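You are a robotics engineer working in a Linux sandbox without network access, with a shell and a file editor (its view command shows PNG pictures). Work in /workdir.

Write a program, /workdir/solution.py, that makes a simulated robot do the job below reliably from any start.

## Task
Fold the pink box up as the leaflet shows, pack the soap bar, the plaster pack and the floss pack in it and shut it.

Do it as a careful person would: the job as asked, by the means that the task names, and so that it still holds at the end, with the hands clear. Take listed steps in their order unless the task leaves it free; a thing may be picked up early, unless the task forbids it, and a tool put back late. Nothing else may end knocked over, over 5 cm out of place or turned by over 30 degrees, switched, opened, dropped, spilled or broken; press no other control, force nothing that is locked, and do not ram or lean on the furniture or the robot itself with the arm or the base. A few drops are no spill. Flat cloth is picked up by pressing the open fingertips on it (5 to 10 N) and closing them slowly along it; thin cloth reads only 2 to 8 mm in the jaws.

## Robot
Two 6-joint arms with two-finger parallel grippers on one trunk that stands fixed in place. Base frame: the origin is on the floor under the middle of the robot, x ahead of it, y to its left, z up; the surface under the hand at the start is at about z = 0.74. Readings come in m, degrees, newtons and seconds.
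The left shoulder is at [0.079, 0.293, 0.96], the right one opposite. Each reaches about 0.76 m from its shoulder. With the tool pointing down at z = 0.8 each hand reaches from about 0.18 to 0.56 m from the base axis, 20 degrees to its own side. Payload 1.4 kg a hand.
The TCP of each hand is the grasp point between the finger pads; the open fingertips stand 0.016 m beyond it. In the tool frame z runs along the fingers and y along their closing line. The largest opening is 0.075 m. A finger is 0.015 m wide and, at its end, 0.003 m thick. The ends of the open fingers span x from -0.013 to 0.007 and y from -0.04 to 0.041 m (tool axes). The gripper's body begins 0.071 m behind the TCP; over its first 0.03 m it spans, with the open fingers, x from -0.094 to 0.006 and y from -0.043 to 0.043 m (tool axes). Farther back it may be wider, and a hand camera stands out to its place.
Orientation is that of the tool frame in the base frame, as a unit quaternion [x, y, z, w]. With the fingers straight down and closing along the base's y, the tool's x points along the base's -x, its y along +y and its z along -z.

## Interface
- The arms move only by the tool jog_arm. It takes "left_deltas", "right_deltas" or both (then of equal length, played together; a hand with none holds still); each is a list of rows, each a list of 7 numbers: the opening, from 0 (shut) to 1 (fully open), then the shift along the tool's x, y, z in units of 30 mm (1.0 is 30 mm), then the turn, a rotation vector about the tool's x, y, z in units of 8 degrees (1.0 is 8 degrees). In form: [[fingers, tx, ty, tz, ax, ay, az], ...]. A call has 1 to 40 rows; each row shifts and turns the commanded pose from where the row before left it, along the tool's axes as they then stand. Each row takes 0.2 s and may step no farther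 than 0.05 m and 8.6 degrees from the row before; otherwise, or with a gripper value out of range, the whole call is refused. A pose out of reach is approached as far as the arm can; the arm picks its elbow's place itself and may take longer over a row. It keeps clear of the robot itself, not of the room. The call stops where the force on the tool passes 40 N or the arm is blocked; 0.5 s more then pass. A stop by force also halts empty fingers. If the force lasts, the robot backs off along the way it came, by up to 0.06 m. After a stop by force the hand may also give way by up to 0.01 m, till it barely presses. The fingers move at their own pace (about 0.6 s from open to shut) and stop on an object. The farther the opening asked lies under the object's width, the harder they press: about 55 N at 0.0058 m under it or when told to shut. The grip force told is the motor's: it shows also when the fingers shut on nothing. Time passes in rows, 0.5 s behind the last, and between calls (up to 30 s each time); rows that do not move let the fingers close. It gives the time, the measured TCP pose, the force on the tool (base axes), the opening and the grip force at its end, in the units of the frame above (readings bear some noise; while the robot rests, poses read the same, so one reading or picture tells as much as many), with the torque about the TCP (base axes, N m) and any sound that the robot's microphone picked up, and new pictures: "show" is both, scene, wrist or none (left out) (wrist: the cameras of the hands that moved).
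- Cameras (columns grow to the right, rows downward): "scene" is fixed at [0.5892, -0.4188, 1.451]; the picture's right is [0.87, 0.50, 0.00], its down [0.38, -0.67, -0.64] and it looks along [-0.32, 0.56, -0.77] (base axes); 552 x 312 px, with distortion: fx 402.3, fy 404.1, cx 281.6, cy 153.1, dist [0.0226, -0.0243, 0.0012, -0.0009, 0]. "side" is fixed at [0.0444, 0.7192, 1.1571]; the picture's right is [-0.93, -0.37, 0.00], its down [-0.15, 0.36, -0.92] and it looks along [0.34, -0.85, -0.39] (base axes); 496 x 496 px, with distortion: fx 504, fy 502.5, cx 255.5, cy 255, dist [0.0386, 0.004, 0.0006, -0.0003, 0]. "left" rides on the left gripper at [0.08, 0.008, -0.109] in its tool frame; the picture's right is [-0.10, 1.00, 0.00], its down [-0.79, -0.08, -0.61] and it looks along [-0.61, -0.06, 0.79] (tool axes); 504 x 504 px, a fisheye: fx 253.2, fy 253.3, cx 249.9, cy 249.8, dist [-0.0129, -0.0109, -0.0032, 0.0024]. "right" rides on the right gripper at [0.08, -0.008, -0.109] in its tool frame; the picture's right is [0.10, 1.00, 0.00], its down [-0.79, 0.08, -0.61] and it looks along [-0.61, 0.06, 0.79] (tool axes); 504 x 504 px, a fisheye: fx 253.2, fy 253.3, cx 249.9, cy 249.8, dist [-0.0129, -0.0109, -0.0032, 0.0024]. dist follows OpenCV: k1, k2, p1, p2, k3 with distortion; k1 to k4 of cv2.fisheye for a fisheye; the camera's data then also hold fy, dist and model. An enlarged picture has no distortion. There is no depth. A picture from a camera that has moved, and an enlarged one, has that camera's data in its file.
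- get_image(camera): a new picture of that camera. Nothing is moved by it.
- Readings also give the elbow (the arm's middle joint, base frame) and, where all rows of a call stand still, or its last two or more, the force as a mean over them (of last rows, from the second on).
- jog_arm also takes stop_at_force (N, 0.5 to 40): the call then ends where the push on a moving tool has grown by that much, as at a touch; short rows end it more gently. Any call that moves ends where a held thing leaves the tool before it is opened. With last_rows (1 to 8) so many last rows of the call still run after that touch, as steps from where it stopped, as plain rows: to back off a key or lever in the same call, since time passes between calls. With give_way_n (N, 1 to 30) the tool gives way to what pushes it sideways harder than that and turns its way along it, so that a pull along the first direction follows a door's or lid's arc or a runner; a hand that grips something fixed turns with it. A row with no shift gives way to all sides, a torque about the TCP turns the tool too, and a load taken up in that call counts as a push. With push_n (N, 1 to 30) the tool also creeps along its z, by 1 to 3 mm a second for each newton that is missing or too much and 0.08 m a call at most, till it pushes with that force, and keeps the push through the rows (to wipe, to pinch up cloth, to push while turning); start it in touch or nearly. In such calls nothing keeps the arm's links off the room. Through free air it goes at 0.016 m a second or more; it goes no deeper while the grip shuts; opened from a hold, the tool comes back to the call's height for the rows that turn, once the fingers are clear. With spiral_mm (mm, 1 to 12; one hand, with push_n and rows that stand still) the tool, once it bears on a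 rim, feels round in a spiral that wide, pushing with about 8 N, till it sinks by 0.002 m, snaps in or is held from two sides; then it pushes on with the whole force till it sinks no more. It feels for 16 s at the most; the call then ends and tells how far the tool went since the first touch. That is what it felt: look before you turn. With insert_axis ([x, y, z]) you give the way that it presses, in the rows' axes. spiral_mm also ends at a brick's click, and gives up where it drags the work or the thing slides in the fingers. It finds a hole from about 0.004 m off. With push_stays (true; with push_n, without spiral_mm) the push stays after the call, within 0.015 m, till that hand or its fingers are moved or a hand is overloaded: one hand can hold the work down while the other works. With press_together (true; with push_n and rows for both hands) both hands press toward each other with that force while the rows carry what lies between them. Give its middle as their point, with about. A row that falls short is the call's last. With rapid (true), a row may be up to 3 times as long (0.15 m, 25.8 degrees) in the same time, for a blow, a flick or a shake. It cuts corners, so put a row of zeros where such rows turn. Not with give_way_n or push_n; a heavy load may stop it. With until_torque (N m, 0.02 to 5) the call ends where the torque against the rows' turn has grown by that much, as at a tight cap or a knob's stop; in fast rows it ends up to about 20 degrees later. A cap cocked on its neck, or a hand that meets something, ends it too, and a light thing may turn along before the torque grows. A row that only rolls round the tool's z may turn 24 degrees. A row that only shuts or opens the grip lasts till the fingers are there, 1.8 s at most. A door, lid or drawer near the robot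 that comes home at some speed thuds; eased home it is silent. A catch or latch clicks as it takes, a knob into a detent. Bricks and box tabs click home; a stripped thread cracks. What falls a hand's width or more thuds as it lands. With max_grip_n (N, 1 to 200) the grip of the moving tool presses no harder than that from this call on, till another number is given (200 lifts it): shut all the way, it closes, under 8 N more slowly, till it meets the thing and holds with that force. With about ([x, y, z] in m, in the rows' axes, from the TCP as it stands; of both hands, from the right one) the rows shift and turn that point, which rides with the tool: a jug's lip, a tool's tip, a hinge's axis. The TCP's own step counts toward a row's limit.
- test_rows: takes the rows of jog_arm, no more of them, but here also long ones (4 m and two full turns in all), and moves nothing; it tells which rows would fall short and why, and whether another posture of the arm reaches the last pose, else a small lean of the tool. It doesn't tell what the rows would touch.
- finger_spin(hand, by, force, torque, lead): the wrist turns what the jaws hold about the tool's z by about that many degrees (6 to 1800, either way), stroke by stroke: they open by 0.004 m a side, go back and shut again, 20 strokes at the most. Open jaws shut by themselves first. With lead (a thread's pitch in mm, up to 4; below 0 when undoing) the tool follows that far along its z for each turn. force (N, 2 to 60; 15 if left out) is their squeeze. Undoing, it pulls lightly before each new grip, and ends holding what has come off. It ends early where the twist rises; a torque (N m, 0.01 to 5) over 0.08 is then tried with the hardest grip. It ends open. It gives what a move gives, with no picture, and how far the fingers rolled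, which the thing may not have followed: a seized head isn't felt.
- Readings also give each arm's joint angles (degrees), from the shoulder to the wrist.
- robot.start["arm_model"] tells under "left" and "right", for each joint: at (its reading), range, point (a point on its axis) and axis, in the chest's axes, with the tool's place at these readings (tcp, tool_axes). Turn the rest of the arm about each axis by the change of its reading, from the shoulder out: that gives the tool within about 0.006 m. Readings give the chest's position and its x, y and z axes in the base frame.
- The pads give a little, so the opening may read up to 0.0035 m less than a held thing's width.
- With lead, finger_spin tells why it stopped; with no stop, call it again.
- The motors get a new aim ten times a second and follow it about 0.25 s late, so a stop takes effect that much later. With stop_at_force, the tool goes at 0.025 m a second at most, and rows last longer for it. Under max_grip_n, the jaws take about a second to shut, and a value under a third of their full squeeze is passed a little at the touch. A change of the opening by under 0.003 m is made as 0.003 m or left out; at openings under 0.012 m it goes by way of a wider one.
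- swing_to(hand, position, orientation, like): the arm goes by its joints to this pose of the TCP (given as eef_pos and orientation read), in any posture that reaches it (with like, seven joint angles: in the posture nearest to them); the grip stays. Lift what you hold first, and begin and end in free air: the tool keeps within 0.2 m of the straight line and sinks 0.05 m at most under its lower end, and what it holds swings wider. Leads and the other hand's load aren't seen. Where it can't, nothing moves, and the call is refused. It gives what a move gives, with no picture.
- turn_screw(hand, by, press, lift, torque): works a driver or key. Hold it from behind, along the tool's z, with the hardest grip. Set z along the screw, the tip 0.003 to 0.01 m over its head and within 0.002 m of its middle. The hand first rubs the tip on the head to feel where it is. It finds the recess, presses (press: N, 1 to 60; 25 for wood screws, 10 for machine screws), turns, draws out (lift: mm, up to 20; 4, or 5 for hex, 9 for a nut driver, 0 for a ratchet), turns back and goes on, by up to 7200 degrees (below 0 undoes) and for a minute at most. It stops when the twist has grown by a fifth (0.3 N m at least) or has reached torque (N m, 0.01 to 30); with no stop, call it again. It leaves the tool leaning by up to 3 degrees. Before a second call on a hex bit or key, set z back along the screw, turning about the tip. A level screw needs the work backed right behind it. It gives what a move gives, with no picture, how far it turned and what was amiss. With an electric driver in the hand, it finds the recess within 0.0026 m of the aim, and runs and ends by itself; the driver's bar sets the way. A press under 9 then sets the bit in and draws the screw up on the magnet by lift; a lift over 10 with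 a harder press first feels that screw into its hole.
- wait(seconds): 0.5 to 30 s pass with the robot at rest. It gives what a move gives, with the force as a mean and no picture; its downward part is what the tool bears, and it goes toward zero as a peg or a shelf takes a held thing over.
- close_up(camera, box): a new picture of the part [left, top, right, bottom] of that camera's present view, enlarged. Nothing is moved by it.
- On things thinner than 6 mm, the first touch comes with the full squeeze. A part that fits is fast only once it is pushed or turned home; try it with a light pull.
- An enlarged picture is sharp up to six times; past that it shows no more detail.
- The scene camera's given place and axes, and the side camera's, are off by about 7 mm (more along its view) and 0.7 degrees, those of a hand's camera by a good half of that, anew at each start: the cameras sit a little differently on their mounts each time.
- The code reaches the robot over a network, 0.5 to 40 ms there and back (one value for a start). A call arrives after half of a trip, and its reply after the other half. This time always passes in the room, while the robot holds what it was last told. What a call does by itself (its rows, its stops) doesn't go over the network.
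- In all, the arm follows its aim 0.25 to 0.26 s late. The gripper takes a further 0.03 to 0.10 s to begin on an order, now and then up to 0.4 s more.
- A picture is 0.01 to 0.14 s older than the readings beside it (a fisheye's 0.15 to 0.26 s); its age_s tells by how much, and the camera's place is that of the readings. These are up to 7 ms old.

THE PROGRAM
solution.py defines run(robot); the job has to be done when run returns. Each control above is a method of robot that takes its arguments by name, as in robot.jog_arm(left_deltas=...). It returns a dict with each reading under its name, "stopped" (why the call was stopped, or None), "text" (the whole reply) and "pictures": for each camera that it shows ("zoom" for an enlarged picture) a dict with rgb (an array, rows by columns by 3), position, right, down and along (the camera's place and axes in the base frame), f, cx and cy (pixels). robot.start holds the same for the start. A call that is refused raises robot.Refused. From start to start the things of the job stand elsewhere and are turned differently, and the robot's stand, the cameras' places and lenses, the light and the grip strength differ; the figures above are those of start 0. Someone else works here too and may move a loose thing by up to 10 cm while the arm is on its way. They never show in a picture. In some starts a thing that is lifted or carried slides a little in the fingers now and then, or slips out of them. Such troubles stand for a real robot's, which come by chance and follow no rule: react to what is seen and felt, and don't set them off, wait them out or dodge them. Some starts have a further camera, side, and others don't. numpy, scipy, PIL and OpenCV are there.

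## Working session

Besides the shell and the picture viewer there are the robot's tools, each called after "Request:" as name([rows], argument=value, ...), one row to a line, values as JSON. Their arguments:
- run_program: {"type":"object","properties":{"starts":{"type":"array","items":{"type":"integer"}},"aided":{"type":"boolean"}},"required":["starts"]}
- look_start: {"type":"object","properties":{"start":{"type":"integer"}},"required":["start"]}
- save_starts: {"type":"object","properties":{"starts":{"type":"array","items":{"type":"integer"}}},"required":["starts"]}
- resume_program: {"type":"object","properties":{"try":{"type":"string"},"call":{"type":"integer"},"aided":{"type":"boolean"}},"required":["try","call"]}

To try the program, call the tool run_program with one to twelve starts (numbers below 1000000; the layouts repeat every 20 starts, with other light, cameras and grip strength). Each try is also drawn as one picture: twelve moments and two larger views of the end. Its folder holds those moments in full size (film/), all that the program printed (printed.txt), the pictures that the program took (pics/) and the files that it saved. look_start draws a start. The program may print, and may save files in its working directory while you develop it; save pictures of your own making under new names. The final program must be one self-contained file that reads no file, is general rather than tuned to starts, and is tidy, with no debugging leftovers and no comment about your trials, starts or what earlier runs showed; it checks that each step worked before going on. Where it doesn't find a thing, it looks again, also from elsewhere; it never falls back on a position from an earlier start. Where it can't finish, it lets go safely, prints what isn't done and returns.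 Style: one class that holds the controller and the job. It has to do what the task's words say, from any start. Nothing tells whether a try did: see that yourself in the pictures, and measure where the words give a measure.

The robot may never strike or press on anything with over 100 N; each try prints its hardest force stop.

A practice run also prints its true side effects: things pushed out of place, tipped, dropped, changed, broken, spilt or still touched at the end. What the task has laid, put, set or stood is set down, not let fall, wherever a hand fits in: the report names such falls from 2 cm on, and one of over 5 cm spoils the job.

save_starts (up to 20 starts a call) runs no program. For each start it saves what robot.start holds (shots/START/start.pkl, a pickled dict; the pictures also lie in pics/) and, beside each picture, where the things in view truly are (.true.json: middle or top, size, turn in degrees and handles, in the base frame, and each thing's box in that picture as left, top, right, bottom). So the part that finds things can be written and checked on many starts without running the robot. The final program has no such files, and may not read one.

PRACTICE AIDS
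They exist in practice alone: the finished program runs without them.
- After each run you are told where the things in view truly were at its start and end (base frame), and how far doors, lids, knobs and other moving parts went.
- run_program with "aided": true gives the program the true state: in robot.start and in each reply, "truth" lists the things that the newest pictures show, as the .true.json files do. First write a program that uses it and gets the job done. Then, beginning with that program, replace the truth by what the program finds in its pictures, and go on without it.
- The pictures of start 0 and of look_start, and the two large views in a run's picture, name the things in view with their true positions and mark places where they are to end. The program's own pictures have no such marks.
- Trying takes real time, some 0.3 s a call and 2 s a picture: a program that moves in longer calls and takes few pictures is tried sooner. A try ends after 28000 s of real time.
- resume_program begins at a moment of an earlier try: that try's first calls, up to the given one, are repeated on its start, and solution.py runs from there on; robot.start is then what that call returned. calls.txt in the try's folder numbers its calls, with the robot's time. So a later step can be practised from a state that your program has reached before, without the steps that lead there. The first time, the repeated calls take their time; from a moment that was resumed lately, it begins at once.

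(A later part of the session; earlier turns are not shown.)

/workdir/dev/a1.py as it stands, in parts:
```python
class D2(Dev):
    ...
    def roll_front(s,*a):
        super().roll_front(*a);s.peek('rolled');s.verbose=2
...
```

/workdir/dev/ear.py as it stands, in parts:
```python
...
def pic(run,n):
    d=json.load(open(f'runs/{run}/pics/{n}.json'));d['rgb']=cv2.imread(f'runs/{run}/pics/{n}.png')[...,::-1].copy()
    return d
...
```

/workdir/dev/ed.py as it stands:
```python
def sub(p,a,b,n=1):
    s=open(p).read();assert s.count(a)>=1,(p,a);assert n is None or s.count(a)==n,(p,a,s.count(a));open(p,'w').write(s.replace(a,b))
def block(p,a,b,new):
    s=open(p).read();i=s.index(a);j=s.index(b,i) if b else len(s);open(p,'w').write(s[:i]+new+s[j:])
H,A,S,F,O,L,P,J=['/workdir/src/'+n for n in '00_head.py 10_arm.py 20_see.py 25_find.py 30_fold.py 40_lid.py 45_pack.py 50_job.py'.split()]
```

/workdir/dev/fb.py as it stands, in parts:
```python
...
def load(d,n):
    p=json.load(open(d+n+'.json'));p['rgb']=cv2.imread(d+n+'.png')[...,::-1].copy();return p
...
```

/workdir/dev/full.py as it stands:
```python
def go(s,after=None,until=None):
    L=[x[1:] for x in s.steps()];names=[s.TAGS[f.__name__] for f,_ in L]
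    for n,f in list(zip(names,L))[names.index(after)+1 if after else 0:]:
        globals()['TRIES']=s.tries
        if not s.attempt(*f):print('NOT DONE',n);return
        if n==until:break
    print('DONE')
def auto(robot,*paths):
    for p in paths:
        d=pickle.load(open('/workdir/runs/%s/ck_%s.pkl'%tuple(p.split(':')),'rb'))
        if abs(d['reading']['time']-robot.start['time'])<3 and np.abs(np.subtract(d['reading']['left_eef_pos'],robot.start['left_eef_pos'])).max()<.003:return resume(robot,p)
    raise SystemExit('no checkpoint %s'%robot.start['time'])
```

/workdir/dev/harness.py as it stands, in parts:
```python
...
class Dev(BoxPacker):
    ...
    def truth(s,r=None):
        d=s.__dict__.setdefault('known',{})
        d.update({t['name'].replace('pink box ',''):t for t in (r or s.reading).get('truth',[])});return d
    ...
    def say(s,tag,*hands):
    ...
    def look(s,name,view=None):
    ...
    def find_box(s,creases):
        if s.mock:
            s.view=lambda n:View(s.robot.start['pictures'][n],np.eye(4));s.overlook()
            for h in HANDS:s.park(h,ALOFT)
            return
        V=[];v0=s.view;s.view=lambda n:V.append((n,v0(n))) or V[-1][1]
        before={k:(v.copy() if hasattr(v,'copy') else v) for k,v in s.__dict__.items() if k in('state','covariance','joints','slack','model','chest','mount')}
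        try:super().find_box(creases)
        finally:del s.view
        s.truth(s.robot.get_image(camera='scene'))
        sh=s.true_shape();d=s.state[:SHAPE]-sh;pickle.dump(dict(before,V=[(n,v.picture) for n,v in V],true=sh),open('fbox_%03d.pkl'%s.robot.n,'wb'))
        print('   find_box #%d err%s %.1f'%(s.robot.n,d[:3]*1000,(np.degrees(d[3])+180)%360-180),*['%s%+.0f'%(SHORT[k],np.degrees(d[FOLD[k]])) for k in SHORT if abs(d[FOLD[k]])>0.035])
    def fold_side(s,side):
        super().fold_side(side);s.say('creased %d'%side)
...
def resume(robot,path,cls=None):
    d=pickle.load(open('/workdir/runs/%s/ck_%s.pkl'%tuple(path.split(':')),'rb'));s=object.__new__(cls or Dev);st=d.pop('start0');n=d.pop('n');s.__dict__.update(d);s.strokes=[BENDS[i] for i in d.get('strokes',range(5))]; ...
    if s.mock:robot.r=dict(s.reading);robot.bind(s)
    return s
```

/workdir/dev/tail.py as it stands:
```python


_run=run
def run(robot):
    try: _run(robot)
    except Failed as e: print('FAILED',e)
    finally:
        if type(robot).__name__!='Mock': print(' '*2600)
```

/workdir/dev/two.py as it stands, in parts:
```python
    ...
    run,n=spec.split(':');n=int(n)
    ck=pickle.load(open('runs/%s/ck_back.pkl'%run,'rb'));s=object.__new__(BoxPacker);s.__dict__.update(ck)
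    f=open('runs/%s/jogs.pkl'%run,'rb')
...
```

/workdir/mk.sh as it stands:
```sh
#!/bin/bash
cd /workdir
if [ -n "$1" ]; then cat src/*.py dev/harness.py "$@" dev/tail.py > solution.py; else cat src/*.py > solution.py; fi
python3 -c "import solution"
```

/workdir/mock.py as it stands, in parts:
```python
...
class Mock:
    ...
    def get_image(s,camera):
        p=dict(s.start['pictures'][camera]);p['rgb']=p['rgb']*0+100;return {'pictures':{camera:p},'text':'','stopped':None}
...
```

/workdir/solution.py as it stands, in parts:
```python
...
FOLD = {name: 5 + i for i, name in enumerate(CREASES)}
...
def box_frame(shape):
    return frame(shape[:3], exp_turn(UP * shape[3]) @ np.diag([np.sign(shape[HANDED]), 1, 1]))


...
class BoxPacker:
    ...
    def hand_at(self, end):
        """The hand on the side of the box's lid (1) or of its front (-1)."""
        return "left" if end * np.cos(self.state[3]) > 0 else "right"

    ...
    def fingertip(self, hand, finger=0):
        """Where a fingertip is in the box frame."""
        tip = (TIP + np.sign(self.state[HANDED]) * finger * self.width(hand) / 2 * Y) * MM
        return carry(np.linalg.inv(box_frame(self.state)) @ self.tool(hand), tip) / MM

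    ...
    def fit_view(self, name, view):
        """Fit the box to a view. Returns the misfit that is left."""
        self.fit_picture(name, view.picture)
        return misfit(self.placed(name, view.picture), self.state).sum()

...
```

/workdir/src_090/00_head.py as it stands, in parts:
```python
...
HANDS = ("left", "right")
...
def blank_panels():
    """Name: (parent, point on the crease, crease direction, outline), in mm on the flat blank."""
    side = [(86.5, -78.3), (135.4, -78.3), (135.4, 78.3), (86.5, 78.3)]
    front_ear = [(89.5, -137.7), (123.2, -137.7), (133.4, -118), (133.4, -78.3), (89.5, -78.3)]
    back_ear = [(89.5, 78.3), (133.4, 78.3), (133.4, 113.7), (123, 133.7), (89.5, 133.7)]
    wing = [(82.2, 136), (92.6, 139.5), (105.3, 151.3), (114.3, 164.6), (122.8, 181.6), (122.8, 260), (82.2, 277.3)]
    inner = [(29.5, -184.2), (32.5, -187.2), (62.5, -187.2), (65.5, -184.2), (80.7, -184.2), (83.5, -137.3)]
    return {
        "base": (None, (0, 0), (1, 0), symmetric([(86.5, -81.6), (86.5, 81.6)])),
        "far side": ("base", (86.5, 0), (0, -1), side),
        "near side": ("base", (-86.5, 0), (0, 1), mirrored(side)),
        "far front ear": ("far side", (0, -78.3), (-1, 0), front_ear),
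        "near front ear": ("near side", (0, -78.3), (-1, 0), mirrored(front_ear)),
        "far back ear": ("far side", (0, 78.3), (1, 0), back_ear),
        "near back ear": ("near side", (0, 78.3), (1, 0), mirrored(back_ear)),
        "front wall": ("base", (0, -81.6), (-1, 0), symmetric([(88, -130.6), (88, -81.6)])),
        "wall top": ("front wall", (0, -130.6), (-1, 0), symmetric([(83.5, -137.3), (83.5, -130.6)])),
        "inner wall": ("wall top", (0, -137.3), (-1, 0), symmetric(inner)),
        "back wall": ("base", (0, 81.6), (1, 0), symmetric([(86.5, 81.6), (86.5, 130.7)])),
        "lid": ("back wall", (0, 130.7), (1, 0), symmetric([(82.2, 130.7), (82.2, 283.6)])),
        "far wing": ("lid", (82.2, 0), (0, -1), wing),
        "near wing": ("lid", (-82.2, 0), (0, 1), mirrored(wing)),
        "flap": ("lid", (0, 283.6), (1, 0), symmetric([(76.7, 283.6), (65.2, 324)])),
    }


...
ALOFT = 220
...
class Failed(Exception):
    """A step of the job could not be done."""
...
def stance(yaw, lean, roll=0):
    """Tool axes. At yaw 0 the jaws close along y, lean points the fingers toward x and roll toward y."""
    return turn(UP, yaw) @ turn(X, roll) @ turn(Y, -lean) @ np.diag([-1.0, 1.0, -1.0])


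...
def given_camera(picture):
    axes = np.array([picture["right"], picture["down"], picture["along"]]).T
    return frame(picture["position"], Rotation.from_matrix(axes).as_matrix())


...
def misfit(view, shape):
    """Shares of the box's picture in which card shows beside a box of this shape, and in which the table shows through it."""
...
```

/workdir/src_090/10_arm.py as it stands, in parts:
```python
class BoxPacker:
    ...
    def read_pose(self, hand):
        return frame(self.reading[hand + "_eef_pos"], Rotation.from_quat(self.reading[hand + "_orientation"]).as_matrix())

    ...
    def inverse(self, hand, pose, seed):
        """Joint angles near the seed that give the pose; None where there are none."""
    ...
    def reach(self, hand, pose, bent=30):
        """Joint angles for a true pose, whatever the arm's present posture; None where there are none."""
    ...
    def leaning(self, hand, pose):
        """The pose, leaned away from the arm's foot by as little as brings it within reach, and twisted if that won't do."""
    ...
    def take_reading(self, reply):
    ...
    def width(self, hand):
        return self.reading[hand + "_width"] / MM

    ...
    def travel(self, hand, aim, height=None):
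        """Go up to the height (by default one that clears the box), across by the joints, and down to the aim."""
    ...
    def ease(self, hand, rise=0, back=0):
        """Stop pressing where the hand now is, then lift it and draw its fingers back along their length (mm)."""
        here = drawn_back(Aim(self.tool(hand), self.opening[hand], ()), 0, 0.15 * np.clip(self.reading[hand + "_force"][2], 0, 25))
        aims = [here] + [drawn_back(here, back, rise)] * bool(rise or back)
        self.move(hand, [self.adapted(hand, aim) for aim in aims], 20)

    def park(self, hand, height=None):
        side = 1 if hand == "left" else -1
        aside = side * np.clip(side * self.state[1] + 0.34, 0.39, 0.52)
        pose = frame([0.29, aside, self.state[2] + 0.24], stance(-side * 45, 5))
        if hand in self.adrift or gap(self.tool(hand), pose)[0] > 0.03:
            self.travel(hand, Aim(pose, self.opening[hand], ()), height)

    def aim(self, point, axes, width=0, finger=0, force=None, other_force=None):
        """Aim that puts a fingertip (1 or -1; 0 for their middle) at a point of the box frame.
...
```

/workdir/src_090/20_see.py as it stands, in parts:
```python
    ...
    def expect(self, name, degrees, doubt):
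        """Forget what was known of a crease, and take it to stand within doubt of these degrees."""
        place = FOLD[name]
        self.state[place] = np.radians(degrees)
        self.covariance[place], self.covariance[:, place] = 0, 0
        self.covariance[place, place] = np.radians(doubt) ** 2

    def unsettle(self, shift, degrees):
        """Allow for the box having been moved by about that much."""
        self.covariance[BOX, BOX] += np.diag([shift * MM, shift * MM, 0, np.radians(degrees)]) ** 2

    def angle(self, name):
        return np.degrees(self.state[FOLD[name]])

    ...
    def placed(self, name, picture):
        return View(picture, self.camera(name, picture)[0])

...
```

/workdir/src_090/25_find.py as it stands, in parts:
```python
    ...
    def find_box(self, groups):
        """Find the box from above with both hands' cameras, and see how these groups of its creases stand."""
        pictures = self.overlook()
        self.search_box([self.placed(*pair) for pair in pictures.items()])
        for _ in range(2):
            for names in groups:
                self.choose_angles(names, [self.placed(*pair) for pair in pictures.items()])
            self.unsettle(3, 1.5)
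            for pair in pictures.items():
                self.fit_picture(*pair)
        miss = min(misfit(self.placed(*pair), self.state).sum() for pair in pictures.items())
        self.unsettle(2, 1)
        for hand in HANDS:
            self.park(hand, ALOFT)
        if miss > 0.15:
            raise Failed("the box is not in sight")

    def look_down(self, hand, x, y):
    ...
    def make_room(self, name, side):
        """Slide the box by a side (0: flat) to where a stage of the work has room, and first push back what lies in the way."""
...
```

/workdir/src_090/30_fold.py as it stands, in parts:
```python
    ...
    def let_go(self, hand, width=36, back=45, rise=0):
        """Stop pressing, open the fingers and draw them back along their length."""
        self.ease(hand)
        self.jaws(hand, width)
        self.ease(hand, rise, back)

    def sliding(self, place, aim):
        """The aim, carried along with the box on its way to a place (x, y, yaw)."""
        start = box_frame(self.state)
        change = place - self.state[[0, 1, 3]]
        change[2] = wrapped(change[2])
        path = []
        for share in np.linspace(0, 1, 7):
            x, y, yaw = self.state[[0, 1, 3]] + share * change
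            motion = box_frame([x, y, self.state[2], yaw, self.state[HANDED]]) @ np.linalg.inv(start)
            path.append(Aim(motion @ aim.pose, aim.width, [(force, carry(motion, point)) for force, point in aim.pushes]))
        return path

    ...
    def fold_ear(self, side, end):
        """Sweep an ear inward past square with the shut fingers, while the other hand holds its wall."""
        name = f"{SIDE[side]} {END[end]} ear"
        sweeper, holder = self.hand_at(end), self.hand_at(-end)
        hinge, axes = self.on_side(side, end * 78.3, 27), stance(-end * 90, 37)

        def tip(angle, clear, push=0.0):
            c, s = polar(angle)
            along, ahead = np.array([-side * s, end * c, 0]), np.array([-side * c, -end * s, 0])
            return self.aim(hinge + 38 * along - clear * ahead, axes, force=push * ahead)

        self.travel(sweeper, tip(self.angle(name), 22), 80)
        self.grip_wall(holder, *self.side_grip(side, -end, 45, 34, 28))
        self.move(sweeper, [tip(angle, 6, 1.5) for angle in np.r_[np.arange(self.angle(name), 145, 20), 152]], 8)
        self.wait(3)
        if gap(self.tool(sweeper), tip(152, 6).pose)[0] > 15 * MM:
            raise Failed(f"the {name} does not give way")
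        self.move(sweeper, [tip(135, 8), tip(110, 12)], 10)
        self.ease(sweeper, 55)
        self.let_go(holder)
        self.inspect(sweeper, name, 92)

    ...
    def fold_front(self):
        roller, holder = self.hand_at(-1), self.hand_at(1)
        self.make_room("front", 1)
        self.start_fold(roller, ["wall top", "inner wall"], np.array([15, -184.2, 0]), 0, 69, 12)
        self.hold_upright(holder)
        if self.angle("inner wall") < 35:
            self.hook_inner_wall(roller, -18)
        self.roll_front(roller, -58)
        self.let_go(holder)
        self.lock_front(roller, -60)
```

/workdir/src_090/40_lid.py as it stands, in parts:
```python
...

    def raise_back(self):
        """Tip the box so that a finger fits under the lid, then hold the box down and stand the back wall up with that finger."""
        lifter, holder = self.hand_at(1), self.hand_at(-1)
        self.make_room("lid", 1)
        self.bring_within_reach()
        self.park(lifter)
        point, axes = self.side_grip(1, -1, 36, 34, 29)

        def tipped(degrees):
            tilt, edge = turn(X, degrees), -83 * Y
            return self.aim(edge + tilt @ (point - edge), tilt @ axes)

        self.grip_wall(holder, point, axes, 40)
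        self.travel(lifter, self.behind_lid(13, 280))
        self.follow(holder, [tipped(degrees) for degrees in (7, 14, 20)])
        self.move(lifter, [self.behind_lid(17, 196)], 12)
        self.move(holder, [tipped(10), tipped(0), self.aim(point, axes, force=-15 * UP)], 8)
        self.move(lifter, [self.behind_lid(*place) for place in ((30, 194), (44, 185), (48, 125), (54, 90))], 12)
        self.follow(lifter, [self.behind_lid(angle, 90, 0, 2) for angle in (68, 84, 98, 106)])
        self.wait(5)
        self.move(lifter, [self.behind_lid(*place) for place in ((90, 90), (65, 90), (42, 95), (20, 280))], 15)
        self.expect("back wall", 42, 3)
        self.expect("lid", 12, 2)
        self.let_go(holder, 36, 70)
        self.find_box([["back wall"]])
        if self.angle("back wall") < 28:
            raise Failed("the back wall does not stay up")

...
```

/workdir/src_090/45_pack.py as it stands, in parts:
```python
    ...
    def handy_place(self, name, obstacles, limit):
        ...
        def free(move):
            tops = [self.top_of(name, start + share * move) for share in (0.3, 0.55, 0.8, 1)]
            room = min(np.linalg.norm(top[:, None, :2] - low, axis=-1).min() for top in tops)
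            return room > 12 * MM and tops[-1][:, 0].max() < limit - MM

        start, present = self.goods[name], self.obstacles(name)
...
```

View /workdir/pics/m.png

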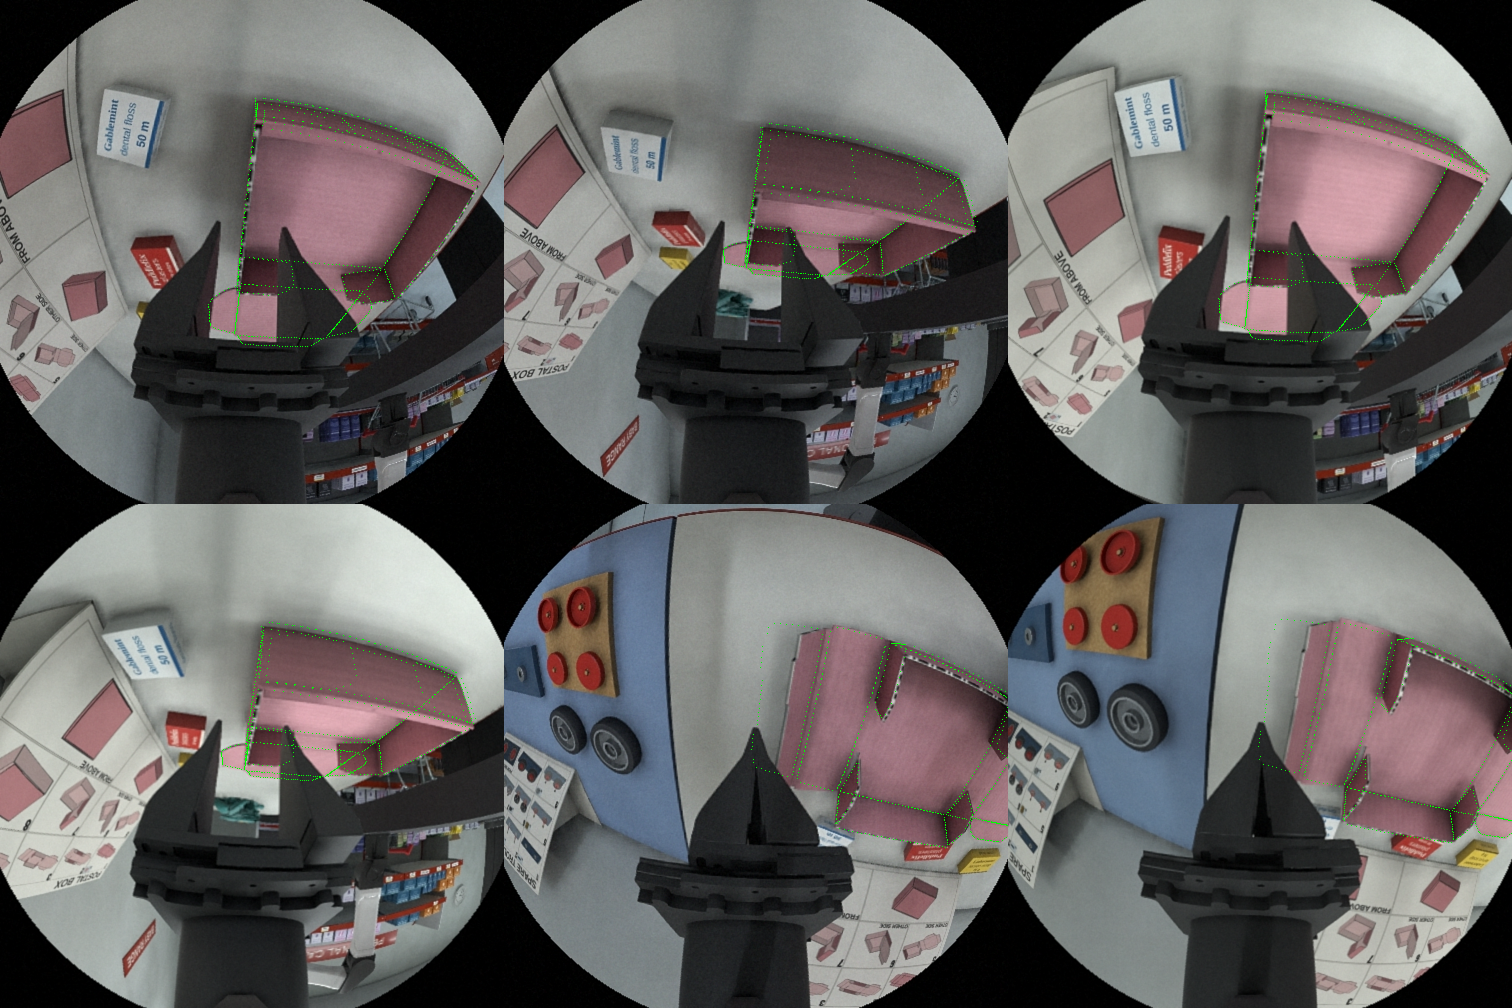

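```bash
cd /workdir && cat > dev/jam.py <<'E'
exec(open('dev/ear.py').read().split('out=[]')[0])
for run,ns in (('091_start185',('504_left','506_right')),('091_start186',('505_left','507_right')),('092_start185',('487_left','489_right')),('092_start186',('526_left','528_right'))):
  for groups in ([["back wall"]],[["back wall","lid"]]):
    d=pickle.load(open('runs/%s/ck_back.pkl'%run.replace('091','092'),'rb'));s=object.__new__(BoxPacker);s.__dict__.update(d)
    P={n.split('_')[1]:pic(run,n) for n in ns}
    for h,p in P.items():
        tool=given_camera(p)@np.linalg.inv(s.mount[h]);s.joints[h]=s.inverse(h,tool,s.reach(h,tool,10))
    s.overlook=lambda:P;s.park=lambda *a:0
    s.expect("back wall",42,3);s.expect("lid",12,2);s.find_box(groups)
    print(run,groups,{k:round(s.angle(k)) for k in('back wall','lid','flap')},[round(misfit(s.placed(*q),s.state).sum(),3) for q in P.items()],s.state[[0,1,3]]*[1000,1000,57.3])
E
python3 dev/jam.py; python3 dev/ear.py 092_start185:447_right:front 092_start185:457_right:front 092_start186:486_right:front 092_start186:496_right:front
```

```text
091_start185 [['back wall']] {'back wall': 40, 'lid': 15, 'flap': 0} [np.float64(0.266), np.float64(0.007)] [358.33052771 -42.29987499   5.72075262]
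091_start185 [['back wall', 'lid']] {'back wall': 56, 'lid': 4, 'flap': 0} [np.float64(0.092), np.float64(0.02)] [357.83660991 -50.39210152   5.95722113]
091_start186 [['back wall']] {'back wall': 45, 'lid': 17, 'flap': 0} [np.float64(0.239), np.float64(0.011)] [334.45477159 -52.34688538   2.89081117]
091_start186 [['back wall', 'lid']] {'back wall': 55, 'lid': 8, 'flap': 0} [np.float64(0.092), np.float64(0.022)] [335.38845122 -64.54129828   2.75142438]
092_start185 [['back wall']] {'back wall': 44, 'lid': 13, 'flap': 0} [np.float64(0.012), np.float64(0.0)] [355.88911242 -48.43350809   6.39962429]
092_start185 [['back wall', 'lid']] {'back wall': 44, 'lid': 13, 'flap': 0} [np.float64(0.012), np.float64(0.0)] [355.87749253 -48.46204848   6.3971183 ]
092_start186 [['back wall']] {'back wall': 44, 'lid': 12, 'flap': 0} [np.float64(0.0), np.float64(0.0)] [340.1414588  -50.48186181   3.12558042]
092_start186 [['back wall', 'lid']] {'back wall': 44, 'lid': 12, 'flap': 0} [np.float64(0.0), np.float64(0.0)] [340.1623692  -50.48949381   3.12791425]
092_start185:447_right:front m0.009 [379.23887578 -27.37396723   1.22861572] {'near back ear': 87, 'far back ear': 88, 'near side': 89} 2.7
092_start185:457_right:front m0.017 [361.4385941  -50.99242657   6.30190773] {'near back ear': 88, 'far back ear': 88, 'near side': 89} 2.7
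092_start186:486_right:front m0.015 [348.56723662 -24.33541911   6.50235532] {'near back ear': 90, 'far back ear': 88, 'near side': 89} 2.8
092_start186:496_right:front m0.017 [342.11288664 -50.72845173   2.47989421] {'near back ear': 90, 'far back ear': 88, 'near side': 89} 2.7
```

```bash
cd /workdir && cat > dev/jam2.py <<'E'
import sys,glob,pickle,numpy as np
sys.path.insert(0,'/workdir')
from solution import *
o=[]
for f in sorted(glob.glob('runs/0[89]*/fbox_*.pkl')):
    d=pickle.load(open(f,'rb'));s=object.__new__(BoxPacker);s.__dict__.update(d)
    if abs(s.angle('back wall')-42)>.01:continue
    P=dict(d['V'])
    for h,p in P.items():
        tool=given_camera(p)@np.linalg.inv(s.mount[h]);s.joints[h]=s.inverse(h,tool,s.reach(h,tool,10))
    s.overlook=lambda:P;s.park=lambda *a:0
    s.find_box([["back wall"]]);o.append((round(max(misfit(s.placed(*q),s.state).sum() for q in P.values() and P.items())*1000),round(s.angle('back wall')),f[5:17]))
print(len(o),sorted(o)[::-1][:10])
E
timeout 550 python3 dev/jam2.py; grep -n "find_box\|let_go" src/*.py | cut -c1-150
```

```text
src/25_find.py:69:    def find_box(self, groups):
src/30_fold.py:71:        self.let_go(hand, self.width(hand) + 14, 0, 40)
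src/30_fold.py:163:    def let_go(self, hand, width=36, back=45, rise=0):
src/30_fold.py:200:        self.let_go(hand)
src/30_fold.py:256:        self.let_go(holder)
src/30_fold.py:310:            self.let_go(hand, OPENING, 60)
src/30_fold.py:333:        self.let_go(hand, OPENING, 60)
src/30_fold.py:350:        self.let_go(holder)
src/40_lid.py:34:        self.let_go(holder, 36, 70)
src/40_lid.py:35:        self.find_box([["back wall"]])
src/40_lid.py:67:        self.let_go(hand, 36, 50)
src/40_lid.py:84:        self.find_box([["near wing"], ["far wing"], ["flap"]])
src/50_job.py:16:            self.let_go(hand, self.width(hand) + 15)
src/50_job.py:29:                    self.find_box(creases)Traceback (most recent call last):
  File "/workdir/dev/jam2.py", line 10, in <module>
    tool=given_camera(p)@np.linalg.inv(s.mount[h]);s.joints[h]=s.inverse(h,tool,s.reach(h,tool,10))
                                                               ~~~~~~~~~^^^^^^^^^^^^^^^^^^^^^^^^^^^
  File "/workdir/solution.py", line 469, in inverse
    now, points, axes = self.forward(hand, joints)
                        ~~~~~~~~~~~~^^^^^^^^^^^^^^
  File "/workdir/solution.py", line 457, in forward
    for angle, j in zip(joints, JOINTS):
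                    ~~~^^^^^^^^^^^^^^^^
TypeError: iteration over a 0-d array
```

```bash
cd /workdir && sed -i 's/s.joints\[h\]=s.inverse(h,tool,s.reach(h,tool,10))/r=s.reach(h,tool,10);s.joints[h]=s.inverse(h,tool,[0.3,0.6,1.6,0.6,1.6,0] if r is None else r)/' dev/jam2.py && timeout 550 python3 dev/jam2.py
```

```text
22 [(59, 45, '087_start146'), (24, 44, '089_start166'), (24, 44, '089_start165'), (12, 44, '092_start185'), (10, 44, '089_start173'), (10, 44, '089_start167'), (7, 43, '089_start161'), (2, 45, '087_start124'), (1, 45, '087_start155'), (1, 44, '089_start164')]
```

```bash
cd /workdir && cat > dev/q1.py <<'E'
import sys,glob,pickle,numpy as np
sys.path.insert(0,'/workdir')
from solution import *
np.set_printoptions(precision=0,suppress=True)
rows=[]
for f in sorted(glob.glob('runs/0[89]*/look_*.pkl')):
    d=pickle.load(open(f,'rb'));s=object.__new__(BoxPacker);s.__dict__.update(d);h=d['name']
    if abs(s.angle('front wall')-89.5)>2 or s.angle('back wall')>5 or h!=s.hand_at(-1):continue
    s.expect('near back ear',90,8);s.fit_view(h,s.placed(h,d['picture']));P=FOLD['near back ear']
    T=np.linalg.inv(box_frame(s.state))@s.tool(h)
    rows.append((np.degrees(np.sqrt(s.covariance[P,P])).round(1),round(s.angle('near back ear')),round(np.degrees(d['true'][P])),str(s.fingertip(h)),round(np.degrees(np.arcsin(T[1,2]))),f[5:17]))
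for r in sorted(rows)[:70:2]:print(*r)
print(len(rows),min(r[1] for r in rows))
E
timeout 550 python3 dev/q1.py
```

```text
1.4 93 92 [-42. -87.  74.] 1 089_start164
1.5 90 92 [ 84. -24.  71.] 19 089_start164
1.5 91 94 [ 86. -15.  70.] 10 080_start84/
2.5 86 90 [ 87. -15.  69.] 10 087_start154
2.6 87 93 [ 87. -18.  71.] 10 087_start146
2.6 88 93 [ 86. -15.  69.] 10 085_start130
2.7 86 91 [ 85. -16.  69.] 10 084_start89/
2.7 86 93 [ 84. -14.  71.] 10 089_start160
2.7 87 92 [ 83. -16.  68.] 9 087_start153
2.7 87 92 [ 86. -14.  69.] 10 092_start185
2.7 88 92 [ 84. -16.  70.] 9 092_start185
2.7 88 92 [ 88. -17.  72.] 10 087_start153
2.7 88 95 [ 85. -17.  67.] 9 085_start126
2.7 89 95 [ 86. -15.  70.] 10 085_start126
2.8 84 91 [ 86. -17.  69.] 9 087_start156
2.8 85 93 [ 88. -59.  62.] 34 087_start141
2.8 86 93 [ 84. -17.  67.] 10 087_start146
2.8 87 91 [ 88. -17.  66.] 10 084_start89/
2.8 87 92 [ 85. -16.  69.] 9 089_start167
2.8 87 94 [ 88. -56.  65.] 34 092_start186
2.8 88 92 [ 88. -13.  71.] 11 085_start128
2.8 88 93 [ 84. -16.  69.] 10 087_start141
2.8 89 94 [ 86. -16.  70.] 10 092_start186
2.9 85 91 [ 84. -18.  68.] 9 085_start127
2.9 85 91 [ 86. -17.  68.] 10 082_start89/
2.9 85 91 [ 87. -16.  70.] 9 087_start148
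2.9 87 93 [ 83. -19.  67.] 10 085_start120
2.9 87 94 [ 86. -18.  70.] 10 085_start123
2.9 89 94 [ 83. -18.  68.] 10 085_start123
3.0 84 92 [ 87. -58.  64.] 34 085_start137
3.0 86 92 [ 84. -18.  70.] 10 089_start168
3.0 87 93 [ 86. -55.  65.] 34 089_start166
3.1 83 90 [ 89. -58.  65.] 34 087_start154
3.1 86 92 [ 85. -57.  64.] 34 089_start167
3.2 82 90 [ 90. -59.  63.] 34 085_start121
182 82
```

```bash
cd /workdir && python3 - <<'E'
exec(open('dev/ed.py').read())
sub(F,'''        self.ease(sweeper, 55)
        self.let_go(holder)
''','''        self.ease(sweeper, 55)
        self.lift_off(holder)
''')
sub(F,'''        self.roll_front(roller, -58)
        self.let_go(holder)
''','''        self.roll_front(roller, -58)
        self.lift_off(holder)
''')
sub(F,'''    def sliding(self, place, aim):''','''    def lift_off(self, hand):
        """Let go of a side and lift the fingers steeply, so that they do not brush the ear behind them."""
        self.let_go(hand, 36, 8, 40)

    def sliding(self, place, aim):''')
sub(L,'''    def raise_back(self):
        """Tip the box so that a finger fits under the lid, then hold the box down and stand the back wall up with that finger."""
        lifter, holder = self.hand_at(1), self.hand_at(-1)
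        self.make_room("lid", 1)
''','''    def check_back_ear(self):
        """The ear beside which the box was held blocks the back wall if it has been pushed out; fold it in again then."""
        hand, name = self.hand_at(-1), "near back ear"
        self.park(self.hand_at(1))
        above = self.aim((86, -16, 70), stance(90, 10), 36)
        self.travel(hand, above._replace(pose=self.leaning(hand, above.pose)))
        self.expect(name, 90, 8)
        self.look(hand)
        if self.angle(name) < 82:
            self.fold_ear(-1, 1)

    def raise_back(self):
        """Tip the box so that a finger fits under the lid, then hold the box down and stand the back wall up with that finger."""
        lifter, holder = self.hand_at(1), self.hand_at(-1)
        if self.angle("back wall") + self.angle("lid") < 15:
            self.check_back_ear()
        self.make_room("lid", 1)
''')
sub(L,'''        self.find_box([["back wall"]])
        if self.angle("back wall") < 28:
''','''        if self.find_box([["back wall"]]) > 0.15 or self.angle("back wall") < 28:
''')
sub('src/25_find.py','''        """Find the box from above with both hands' cameras, and see how these groups of its creases stand."""''','''        """Find the box from above with both hands' cameras, and see how these groups of its creases stand. Returns the worse misfit."""''')
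sub('src/25_find.py','''        miss = min(misfit(self.placed(*pair), self.state).sum() for pair in pictures.items())
''','''        misses = [misfit(self.placed(*pair), self.state).sum() for pair in pictures.items()]
''')
sub('src/25_find.py','''        if miss > 0.15:
            raise Failed("the box is not in sight")
''','''        if min(misses) > 0.15:
            raise Failed("the box is not in sight")
        return max(misses)
''')
sub('dev/harness.py','''            for h in HANDS:s.park(h,ALOFT)
            return
''','''            for h in HANDS:s.park(h,ALOFT)
            return 0
''')
sub('dev/harness.py','try:super().find_box(creases)','try:r=super().find_box(creases)')
sub('dev/harness.py','''    def fold_side(s,side):''','''        return r
    def fold_side(s,side):''')
E
cat src/45_pack.py; cat mk20.sh
```

```text
    # ---------------------------------------------------------------- packing

    def in_slot(self, name, lean, height, force=None):
        """Aim over a thing's place in the box; the hand leans less than it is asked to where its camera needs the room."""
        while lean > 8 and self.leeway(self.aim((*SLOTS[name], 7), stance(0, lean)), ROBOT_PLATE) < 9:
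            lean -= 4
        return self.aim((*SLOTS[name], height), stance(0, lean), force=force)

    def in_box(self, name):
        """Where a thing lies in the box frame: x and y (mm), and the degrees by which it lies askew."""
        x, y, _ = carry(np.linalg.inv(box_frame(self.state)), self.top_of(name).mean(0)) / MM
        return np.array([x, y, np.degrees(wrapped(self.goods[name][2] - self.state[3], np.pi))])

    def is_inside(self, name):
        return np.abs(self.in_box(name)[:2]).max() < 65

    def agape(self, name):
        return GOODS[name][1] + (12 if self.is_inside(name) else 23)

    def plan_grasp(self, name, place, obstacles, margin):
        """A hand, its turn against the thing and its lean with which the thing can be taken at this place and set in the box."""
        for lean, hand in product((20, 15, 25, 30), self.hands_for(place)):
            out = np.r_[unit(place[:2] - self.foot(hand)), 0]
            facing = np.pi * (out @ exp_turn(UP * place[2]) @ X < 0)
            for turned in (facing, facing + np.pi):
                aims = [self.over_good(place + out * margin * MM, place[2] + turned + np.radians(skewed), lean, height, self.agape(name))
                        for height in (4, 72, 38, 100, 125, 150) for skewed in (-margin / 2, margin / 2)]
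                if (self.within_reach(hand, aims[:4] + [self.in_slot(name, lean, height) for height in (7, 72)])
                        and min(self.leeway(aim, obstacles) for aim in aims) > 2 + margin / 3):
                    return hand, turned, lean
        return None

    def handy_place(self, name, obstacles, limit):
        """The nearest place, short of the limit in x, to which a thing can be slid so that a hand can take it."""
        def free(move):
            tops = [self.top_of(name, start + share * move) for share in (0.3, 0.55, 0.8, 1)]
            room = min(np.linalg.norm(top[:, None, :2] - low, axis=-1).min() for top in tops)
            return room > 12 * MM and tops[-1][:, 0].max() < limit - MM

        start, present = self.goods[name], self.obstacles(name)
        low = present[present[:, 2] < self.state[2] + 0.04, :2]
        moves = np.array(list(product(np.arange(-150, 46, 15) * MM, np.arange(-180, 181, 30) * MM, np.radians(ASIDES))))
        places = [start + move for move in sorted(moves, key=lambda move: np.linalg.norm(move * (0.7, 1, 0.1))) if free(move)]
        for margin, place in product((15, 7), places):
            if self.plan_grasp(name, place, obstacles, margin) and self.dragging_hand(name, place):
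                return place
        for move in np.array([(-45, 0, 0), (-30, 30, 0), (-30, -30, 0)]) * MM:
            if free(move) and self.dragging_hand(name, start + move):
                return start + move
        raise Failed(f"there is no place at which the {name} could be taken")

    def bring_within_reach(self):
        """Slide those things nearer that could not be taken where they lie once the lid is up."""
        for name in sorted(self.goods, key=lambda name: abs(self.goods[name][1] - self.state[1])):
            for _ in range(3):
                lying = self.state.copy()
                for crease, degrees in {"back wall": 42, "lid": 4, **{bend.panel: bend.rest[2] for bend in BENDS}}.items():
                    self.state[FOLD[crease]] = np.radians(degrees)
                obstacles, self.state = self.obstacles(name), lying
                if self.plan_grasp(name, self.goods[name], obstacles, 5) is None:
                    self.drag(name, self.handy_place(name, obstacles, self.row_end + 6 * MM))

    def over_grasp(self, name, turned, lean, height):
        place = self.goods[name]
        return self.over_good(place, place[2] + turned, lean, height + 3 * self.is_inside(name), self.agape(name))

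    def hover(self, name, hand, turned, lean):
        """Bring the hand over a thing. Returns whether it still lies there."""
        self.go_over(hand, self.over_grasp(name, turned, lean, 72)._replace(width=OPENING))
        return self.sight(hand, name, self.is_inside(name))

    def grasp(self, name, hand, turned, lean):
        """Take a thing across its width. Returns whether the fingers hold it."""
        high, above, down = (self.over_grasp(name, turned, lean, height) for height in (66, 30, 4))
        if not self.within_reach(hand, [high, above, down]):
            return False
        self.move(hand, [high, above], 20)
        self.settle(hand, above, 1.5 * MM)
        self.move(hand, [down], 8)
        self.settle(hand, down, 1.5 * MM)
        if gap(self.tool(hand), down.pose)[0] < 8 * MM and abs(self.jaws(hand, 0, 10) - GOODS[name][1] - 2) < 9:
            self.carried = hand, down._replace(width=0)
            return True
        self.jaws(hand, down.width)
        self.ease(hand, 70)
        return False

    def carry_path(self, name, hand, turned, lean):
        """The lowest way from where a thing is held to over its place in the box that keeps the hand off the lid."""
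        place, box, obstacles = self.goods[name], box_frame(self.state), self.obstacles(name)
        yaw, end = place[2] + turned, self.in_slot(name, lean, 72)
        twist = wrapped(np.arctan2(box[1, 0], box[0, 0]) - yaw)
        ways = [[self.over_good(place, yaw, lean, 72, 0),
                 self.over_good(place[:2] - max(self.in_box(name)[1] - level, 0) * MM * box[:2, 1], yaw + share * twist, lean, height, 0)]
                for height, level, share in product((72, 95), (40, 10), (0.2, 0, 0.4))]
        for way in ways + [[self.over_good(place, yaw, lean, height, 0) for height in (72, 210)] + [self.in_slot(name, lean, 210)]]:
            with suppress(Failed):
                poses = [self.leaning(hand, aim.pose) for aim in way] + [end.pose]
                passed = [Aim(between(a, b, part), 50, ()) for a, b in zip(poses, poses[1:]) for part in np.linspace(0.1, 1, 10)]
                room = min(self.leeway(aim, obstacles) for aim in passed)
                if room > (8 if len(way) == 2 else 0) and self.within_reach(hand, passed[2::3]):
                    return [Aim(pose, 0, ()) for pose in poses]
        raise Failed(f"there is no free way to carry the {name}")

    def put_in(self, name, hand, turned, lean):
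        """Carry the held thing over the far side, set it down in the box and see where it has come to lie."""
        width = self.width(hand)
        if self.move(hand, self.carry_path(name, hand, turned, lean), 20) and self.width(hand) > width - 6:
            self.look(hand)
            over = self.in_slot(name, lean, 35)
            if self.move(hand, [self.in_slot(name, lean, 66), over], 12):
                self.settle(hand, over, 1.5 * MM)
                self.move(hand, [self.in_slot(name, lean, 7, force=-1.5 * UP)], 6)
        held = self.width(hand) > width - 6
        self.jaws(hand, width + 8)
        self.carried = None
        self.goods[name] = np.r_[carry(self.tool(hand), TIP * MM)[:2], self.state[3]]
        here = Aim(self.tool(hand), width + 8, ())
        way_up = drawn_back(here, 0, 3), drawn_back(here, 0, 75), drawn_back(here, 0, 90)._replace(width=OPENING)
        self.move(hand, [self.adapted(hand, aim) for aim in way_up], 15)
        self.sight(hand, name, held and self.is_inside(name))

    def pack_good(self, name):
        """Put a thing in the box. Where it comes to lie off its place, it is taken up again, twice at the most."""
        corrections, limit = 0, self.row_end + 6 * MM
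        for _ in range(10):
            obstacles, far_end = self.obstacles(name), self.top_of(name)[:, 0].max()
            plan = self.plan_grasp(name, self.goods[name], obstacles, 0) if far_end < limit else None
            if self.is_inside(name):
                if plan is None or corrections == 2 or (np.abs(self.in_box(name) - (*SLOTS[name], 0)) < (6, 9, 12)).all():
                    self.packed[name] = self.goods.pop(name)
                    return
                corrections += 1
            if plan is None:
                self.drag(name, self.handy_place(name, obstacles, limit))
            elif self.hover(name, *plan):
                if self.grasp(name, *plan):
                    self.put_in(name, *plan)
                elif not self.is_inside(name):
                    limit = min(limit, max(far_end - 5 * MM, self.row_end - 30 * MM))
        raise Failed(f"the {name} cannot be packed")

    def pack(self):
        self.keep_site()
        for name in GOODS:
            if name in self.goods:
                self.pack_good(name)
#!/bin/bash
cd /workdir; ./mk.sh dev/m.py && (python3 mock.py $1 0 1 2 3 4 5 6 7 8 9 > /tmp/m1.txt 2>&1 & python3 mock.py $1 10 11 12 13 14 15 16 17 18 19 > /tmp/m2.txt 2>&1; wait); cat /tmp/m1.txt /tmp/m2.txt | grep -v "^   shift\|^   drag" | sed "s/  near:.*//; s/   shift to.*//; s/   drag .*//" | grep -v '^FAILED\|^$' | tr -d '\n' | sed 's/start /\n/g; s/  */ /g' | cut -c1-330Traceback (most recent call last):
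  File "<stdin>", line 2, in <module>
  File "<string>", line 2, in sub
AssertionError: ('/workdir/src/25_find.py', '        self.ease(sweeper, 55)\n        self.let_go(holder)\n')
```

```bash
cd /workdir && python3 - <<'E'
exec(open('dev/ed.py').read())
sub(O,'''        self.ease(sweeper, 55)
        self.let_go(holder)
''','''        self.ease(sweeper, 55)
        self.lift_off(holder)
''')
sub(O,'''        self.roll_front(roller, -58)
        self.let_go(holder)
''','''        self.roll_front(roller, -58)
        self.lift_off(holder)
''')
sub(O,'''    def sliding(self, place, aim):''','''    def lift_off(self, hand):
        """Let go of a side and lift the fingers steeply, so that they do not brush the ear behind them."""
        self.let_go(hand, 36, 8, 40)

    def sliding(self, place, aim):''')
sub(L,'''    def raise_back(self):
        """Tip the box so that a finger fits under the lid, then hold the box down and stand the back wall up with that finger."""
        lifter, holder = self.hand_at(1), self.hand_at(-1)
        self.make_room("lid", 1)
''','''    def check_back_ear(self):
        """The ear beside which the box was held blocks the back wall if it has been pushed out; fold it in again then."""
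        hand, name = self.hand_at(-1), "near back ear"
        self.park(self.hand_at(1))
        above = self.aim((86, -16, 70), stance(90, 10), 36)
        self.travel(hand, above._replace(pose=self.leaning(hand, above.pose)))
        self.expect(name, 90, 8)
        self.look(hand)
        if self.angle(name) < 82:
            self.fold_ear(-1, 1)

    def raise_back(self):
        """Tip the box so that a finger fits under the lid, then hold the box down and stand the back wall up with that finger."""
        lifter, holder = self.hand_at(1), self.hand_at(-1)
        if self.angle("back wall") + self.angle("lid") < 15:
            self.check_back_ear()
        self.make_room("lid", 1)
''')
sub(L,'''        self.find_box([["back wall"]])
        if self.angle("back wall") < 28:
''','''        if self.find_box([["back wall"]]) > 0.15 or self.angle("back wall") < 28:
''')
sub(F,'''        """Find the box from above with both hands' cameras, and see how these groups of its creases stand."""''','''        """Find the box from above with both hands' cameras, and see how these groups of its creases stand. Returns the worse misfit."""''')
sub(F,'''        miss = min(misfit(self.placed(*pair), self.state).sum() for pair in pictures.items())
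''','''        misses = [misfit(self.placed(*pair), self.state).sum() for pair in pictures.items()]
''')
sub(F,'''        if miss > 0.15:
            raise Failed("the box is not in sight")
''','''        if min(misses) > 0.15:
            raise Failed("the box is not in sight")
        return max(misses)
''')
sub('dev/harness.py','''            for h in HANDS:s.park(h,ALOFT)
            return
''','''            for h in HANDS:s.park(h,ALOFT)
            return 0
''')
sub('dev/harness.py','try:super().find_box(creases)','try:r=super().find_box(creases)')
sub('dev/harness.py','''    def fold_side(s,side):''','''        return r
    def fold_side(s,side):''')
E
timeout 570 ./mk20.sh - | cut -c1-200
```

```text
0 D so(506 173 87) S 1(355 -30 4) S 1(340 -35 3){'hh': (208, 'calibrate'), 'wh': (229, 'calibrate'), 'fh': (283, 'calibrate'), 'uh': (235, 'calibrate')} mock time 574
1 D fl(504 -157 -81) S 1(355 45 176) S 1(340 65 176){'hh': (148, 'go_over'), 'wh': (178, 'put_in'), 'fh': (211, 'put_in'), 'uh': (205, 'put_in')} mock time 589
2 D fl(505 -121 -79) S 1(365 -30 0) S 1(345 -50 4){'hh': (190, 'calibrate'), 'wh': (200, 'calibrate'), 'fh': (219, 'calibrate'), 'uh': (140, 'calibrate')} mock time 585
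3 D pl(494 -45 -83) D fl(495 -157 -116) S 1(350 -30 2) S 1(340 -50 3){'hh': (192, 'calibrate'), 'wh': (203, 'calibrate'), 'fh': (260, 'calibrate'), 'uh': (214, 'calibrate')} mock time 587
4 D [ (440 -30 0) S -1(375 -30 0) S 1(395 -30 0) S 1(410 -50 13) D pl(541 60 -70) D fl(571 -140 -108) D so(577 144 -66){'hh': (126, 'put_in'), 'wh': (183, 'put_in'), 'fh': (210, 'put_in'), 'uh': (227,
5 S 1(365 -30 0) S 1(360 -50 6){'hh': (140, 'park'), 'wh': (175, 'put_in'), 'fh': (207, 'park'), 'uh': (213, 'put_in')} mock time 562
6 D fl(499 -120 -66) S 1(355 -45 6) S 1(340 -50 2){'hh': (150, 'park'), 'wh': (179, 'put_in'), 'fh': (212, 'put_in'), 'uh': (216, 'calibrate')} mock time 579
7 D fl(491 -178 -124) S 1(350 0 4) S 1(340 -30 2){'hh': (165, 'park'), 'wh': (199, 'put_in'), 'fh': (232, 'put_in'), 'uh': (239, 'put_in')} mock time 575
8 D fl(576 -118 55) S -1(365 -30 0) S 1(360 -50 6) D pl(544 36 -73) D so(555 198 -83){'hh': (139, 'park'), 'wh': (173, 'put_in'), 'fh': (206, 'park'), 'uh': (212, 'put_in')} mock time 602
9 S -1(365 -30 0) S 1(360 -50 6) D fl(547 -34 -113) D pl(551 64 -76) D so(572 194 -78){'hh': (140, 'park'), 'wh': (175, 'put_in'), 'fh': (207, 'park'), 'uh': (213, 'put_in')} mock time 601
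10 D [ (355 -30 2) S 1(360 -50 6) D pl(531 -100 -90) D so(504 44 -102){'hh': (165, 'calibrate'), 'wh': (194, 'calibrate'), 'fh': (241, 'calibrate'), 'uh': (262, 'calibrate')} mock time 587
11 D [ (440 -30 0) S -1(375 -30 0) S 1(395 -30 0) S 1(410 -50 13) D pl(586 -80 -130) D so(590 125 -55){'hh': (191, 'put_in'), 'wh': (249, 'put_in'), 'fh': (268, 'park'), 'uh': (285, 'park')} mock time
12 S 1(355 -30 4) D pl(503 58 -95) S 1(340 -50 2){'hh': (150, 'park'), 'wh': (179, 'put_in'), 'fh': (212, 'put_in'), 'uh': (221, 'put_in')} mock time 576
13 D [ (440 -30 0) S -1(375 -30 0) S 1(395 -30 0) S 1(410 -50 13) D fl(588 -139 -119) D so(545 18 -141)MOCK: limit w left [544.4 36.2 833.8] [ 25.5 70.6 27. 70.1 67. -60.7] D pl(629 164 2){'hh': (124,
14 S 1(355 -30 0) S 1(340 -65 4){'hh': (183, 'calibrate'), 'wh': (208, 'calibrate'), 'fh': (262, 'park'), 'uh': (180, 'calibrate')} mock time 563
15 S -1(375 -30 0) S 1(395 -30 0) S 1(410 -50 13) D pl(580 -111 -117) D so(559 71 -72) D fl(547 -261 -77){'hh': (184, 'calibrate'), 'wh': (222, 'calibrate'), 'fh': (251, 'calibrate'), 'uh': (283, 'cal
16 D fl(501 -211 -110) D [ (355 -30 2) S 1(360 -50 6) D pl(526 -90 -88) D so(507 71 -108){'hh': (196, 'drag_blank'), 'wh': (225, 'drag_blank'), 'fh': (266, 'drag_blank'), 'uh': (269, 'park')} mock tim
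17 D fl(491 -231 -68) S 1(365 -15 4) S 1(350 -50 5){'hh': (206, 'park'), 'wh': (241, 'calibrate'), 'fh': (271, 'park'), 'uh': (255, 'calibrate')} mock time 572
18 S 1(365 -30 0) S 1(360 -50 6) D pl(526 4 -79){'hh': (140, 'park'), 'wh': (173, 'put_in'), 'fh': (206, 'park'), 'uh': (212, 'put_in')} mock time 575
19 S 1(355 -45 6){'hh': (145, 'park'), 'wh': (178, 'put_in'), 'fh': (211, 'park'), 'uh': (215, 'put_in')} mock time 552
```

```bash
cd /workdir && cat > dev/a1.py <<'E'
def run(robot):
    s=resume(robot,'092_start185:front');s.robot.n=409;s.take_reading(robot.start);s.command={h:s.read_pose(h) for h in HANDS};s.adrift=set(HANDS);s.opening={h:min(s.width(h),75) for h in HANDS}
    s.state[1]+=.017;s.unsettle(4,3);s.look('right');s.verbose=1;s.tries=2
    f=s.fold_ear
    def g(*a):
        print('REFOLD',s.angle('near back ear'));f(*a);s.truth(s.robot.get_image(camera='left'));s.say('refolded')
    s.fold_ear=g
    s.ckpt=lambda t:s.say('CKPT '+t)
    go(s,'front')
E
./mk.sh dev/full.py dev/a1.py
```

```text
(no output)
```

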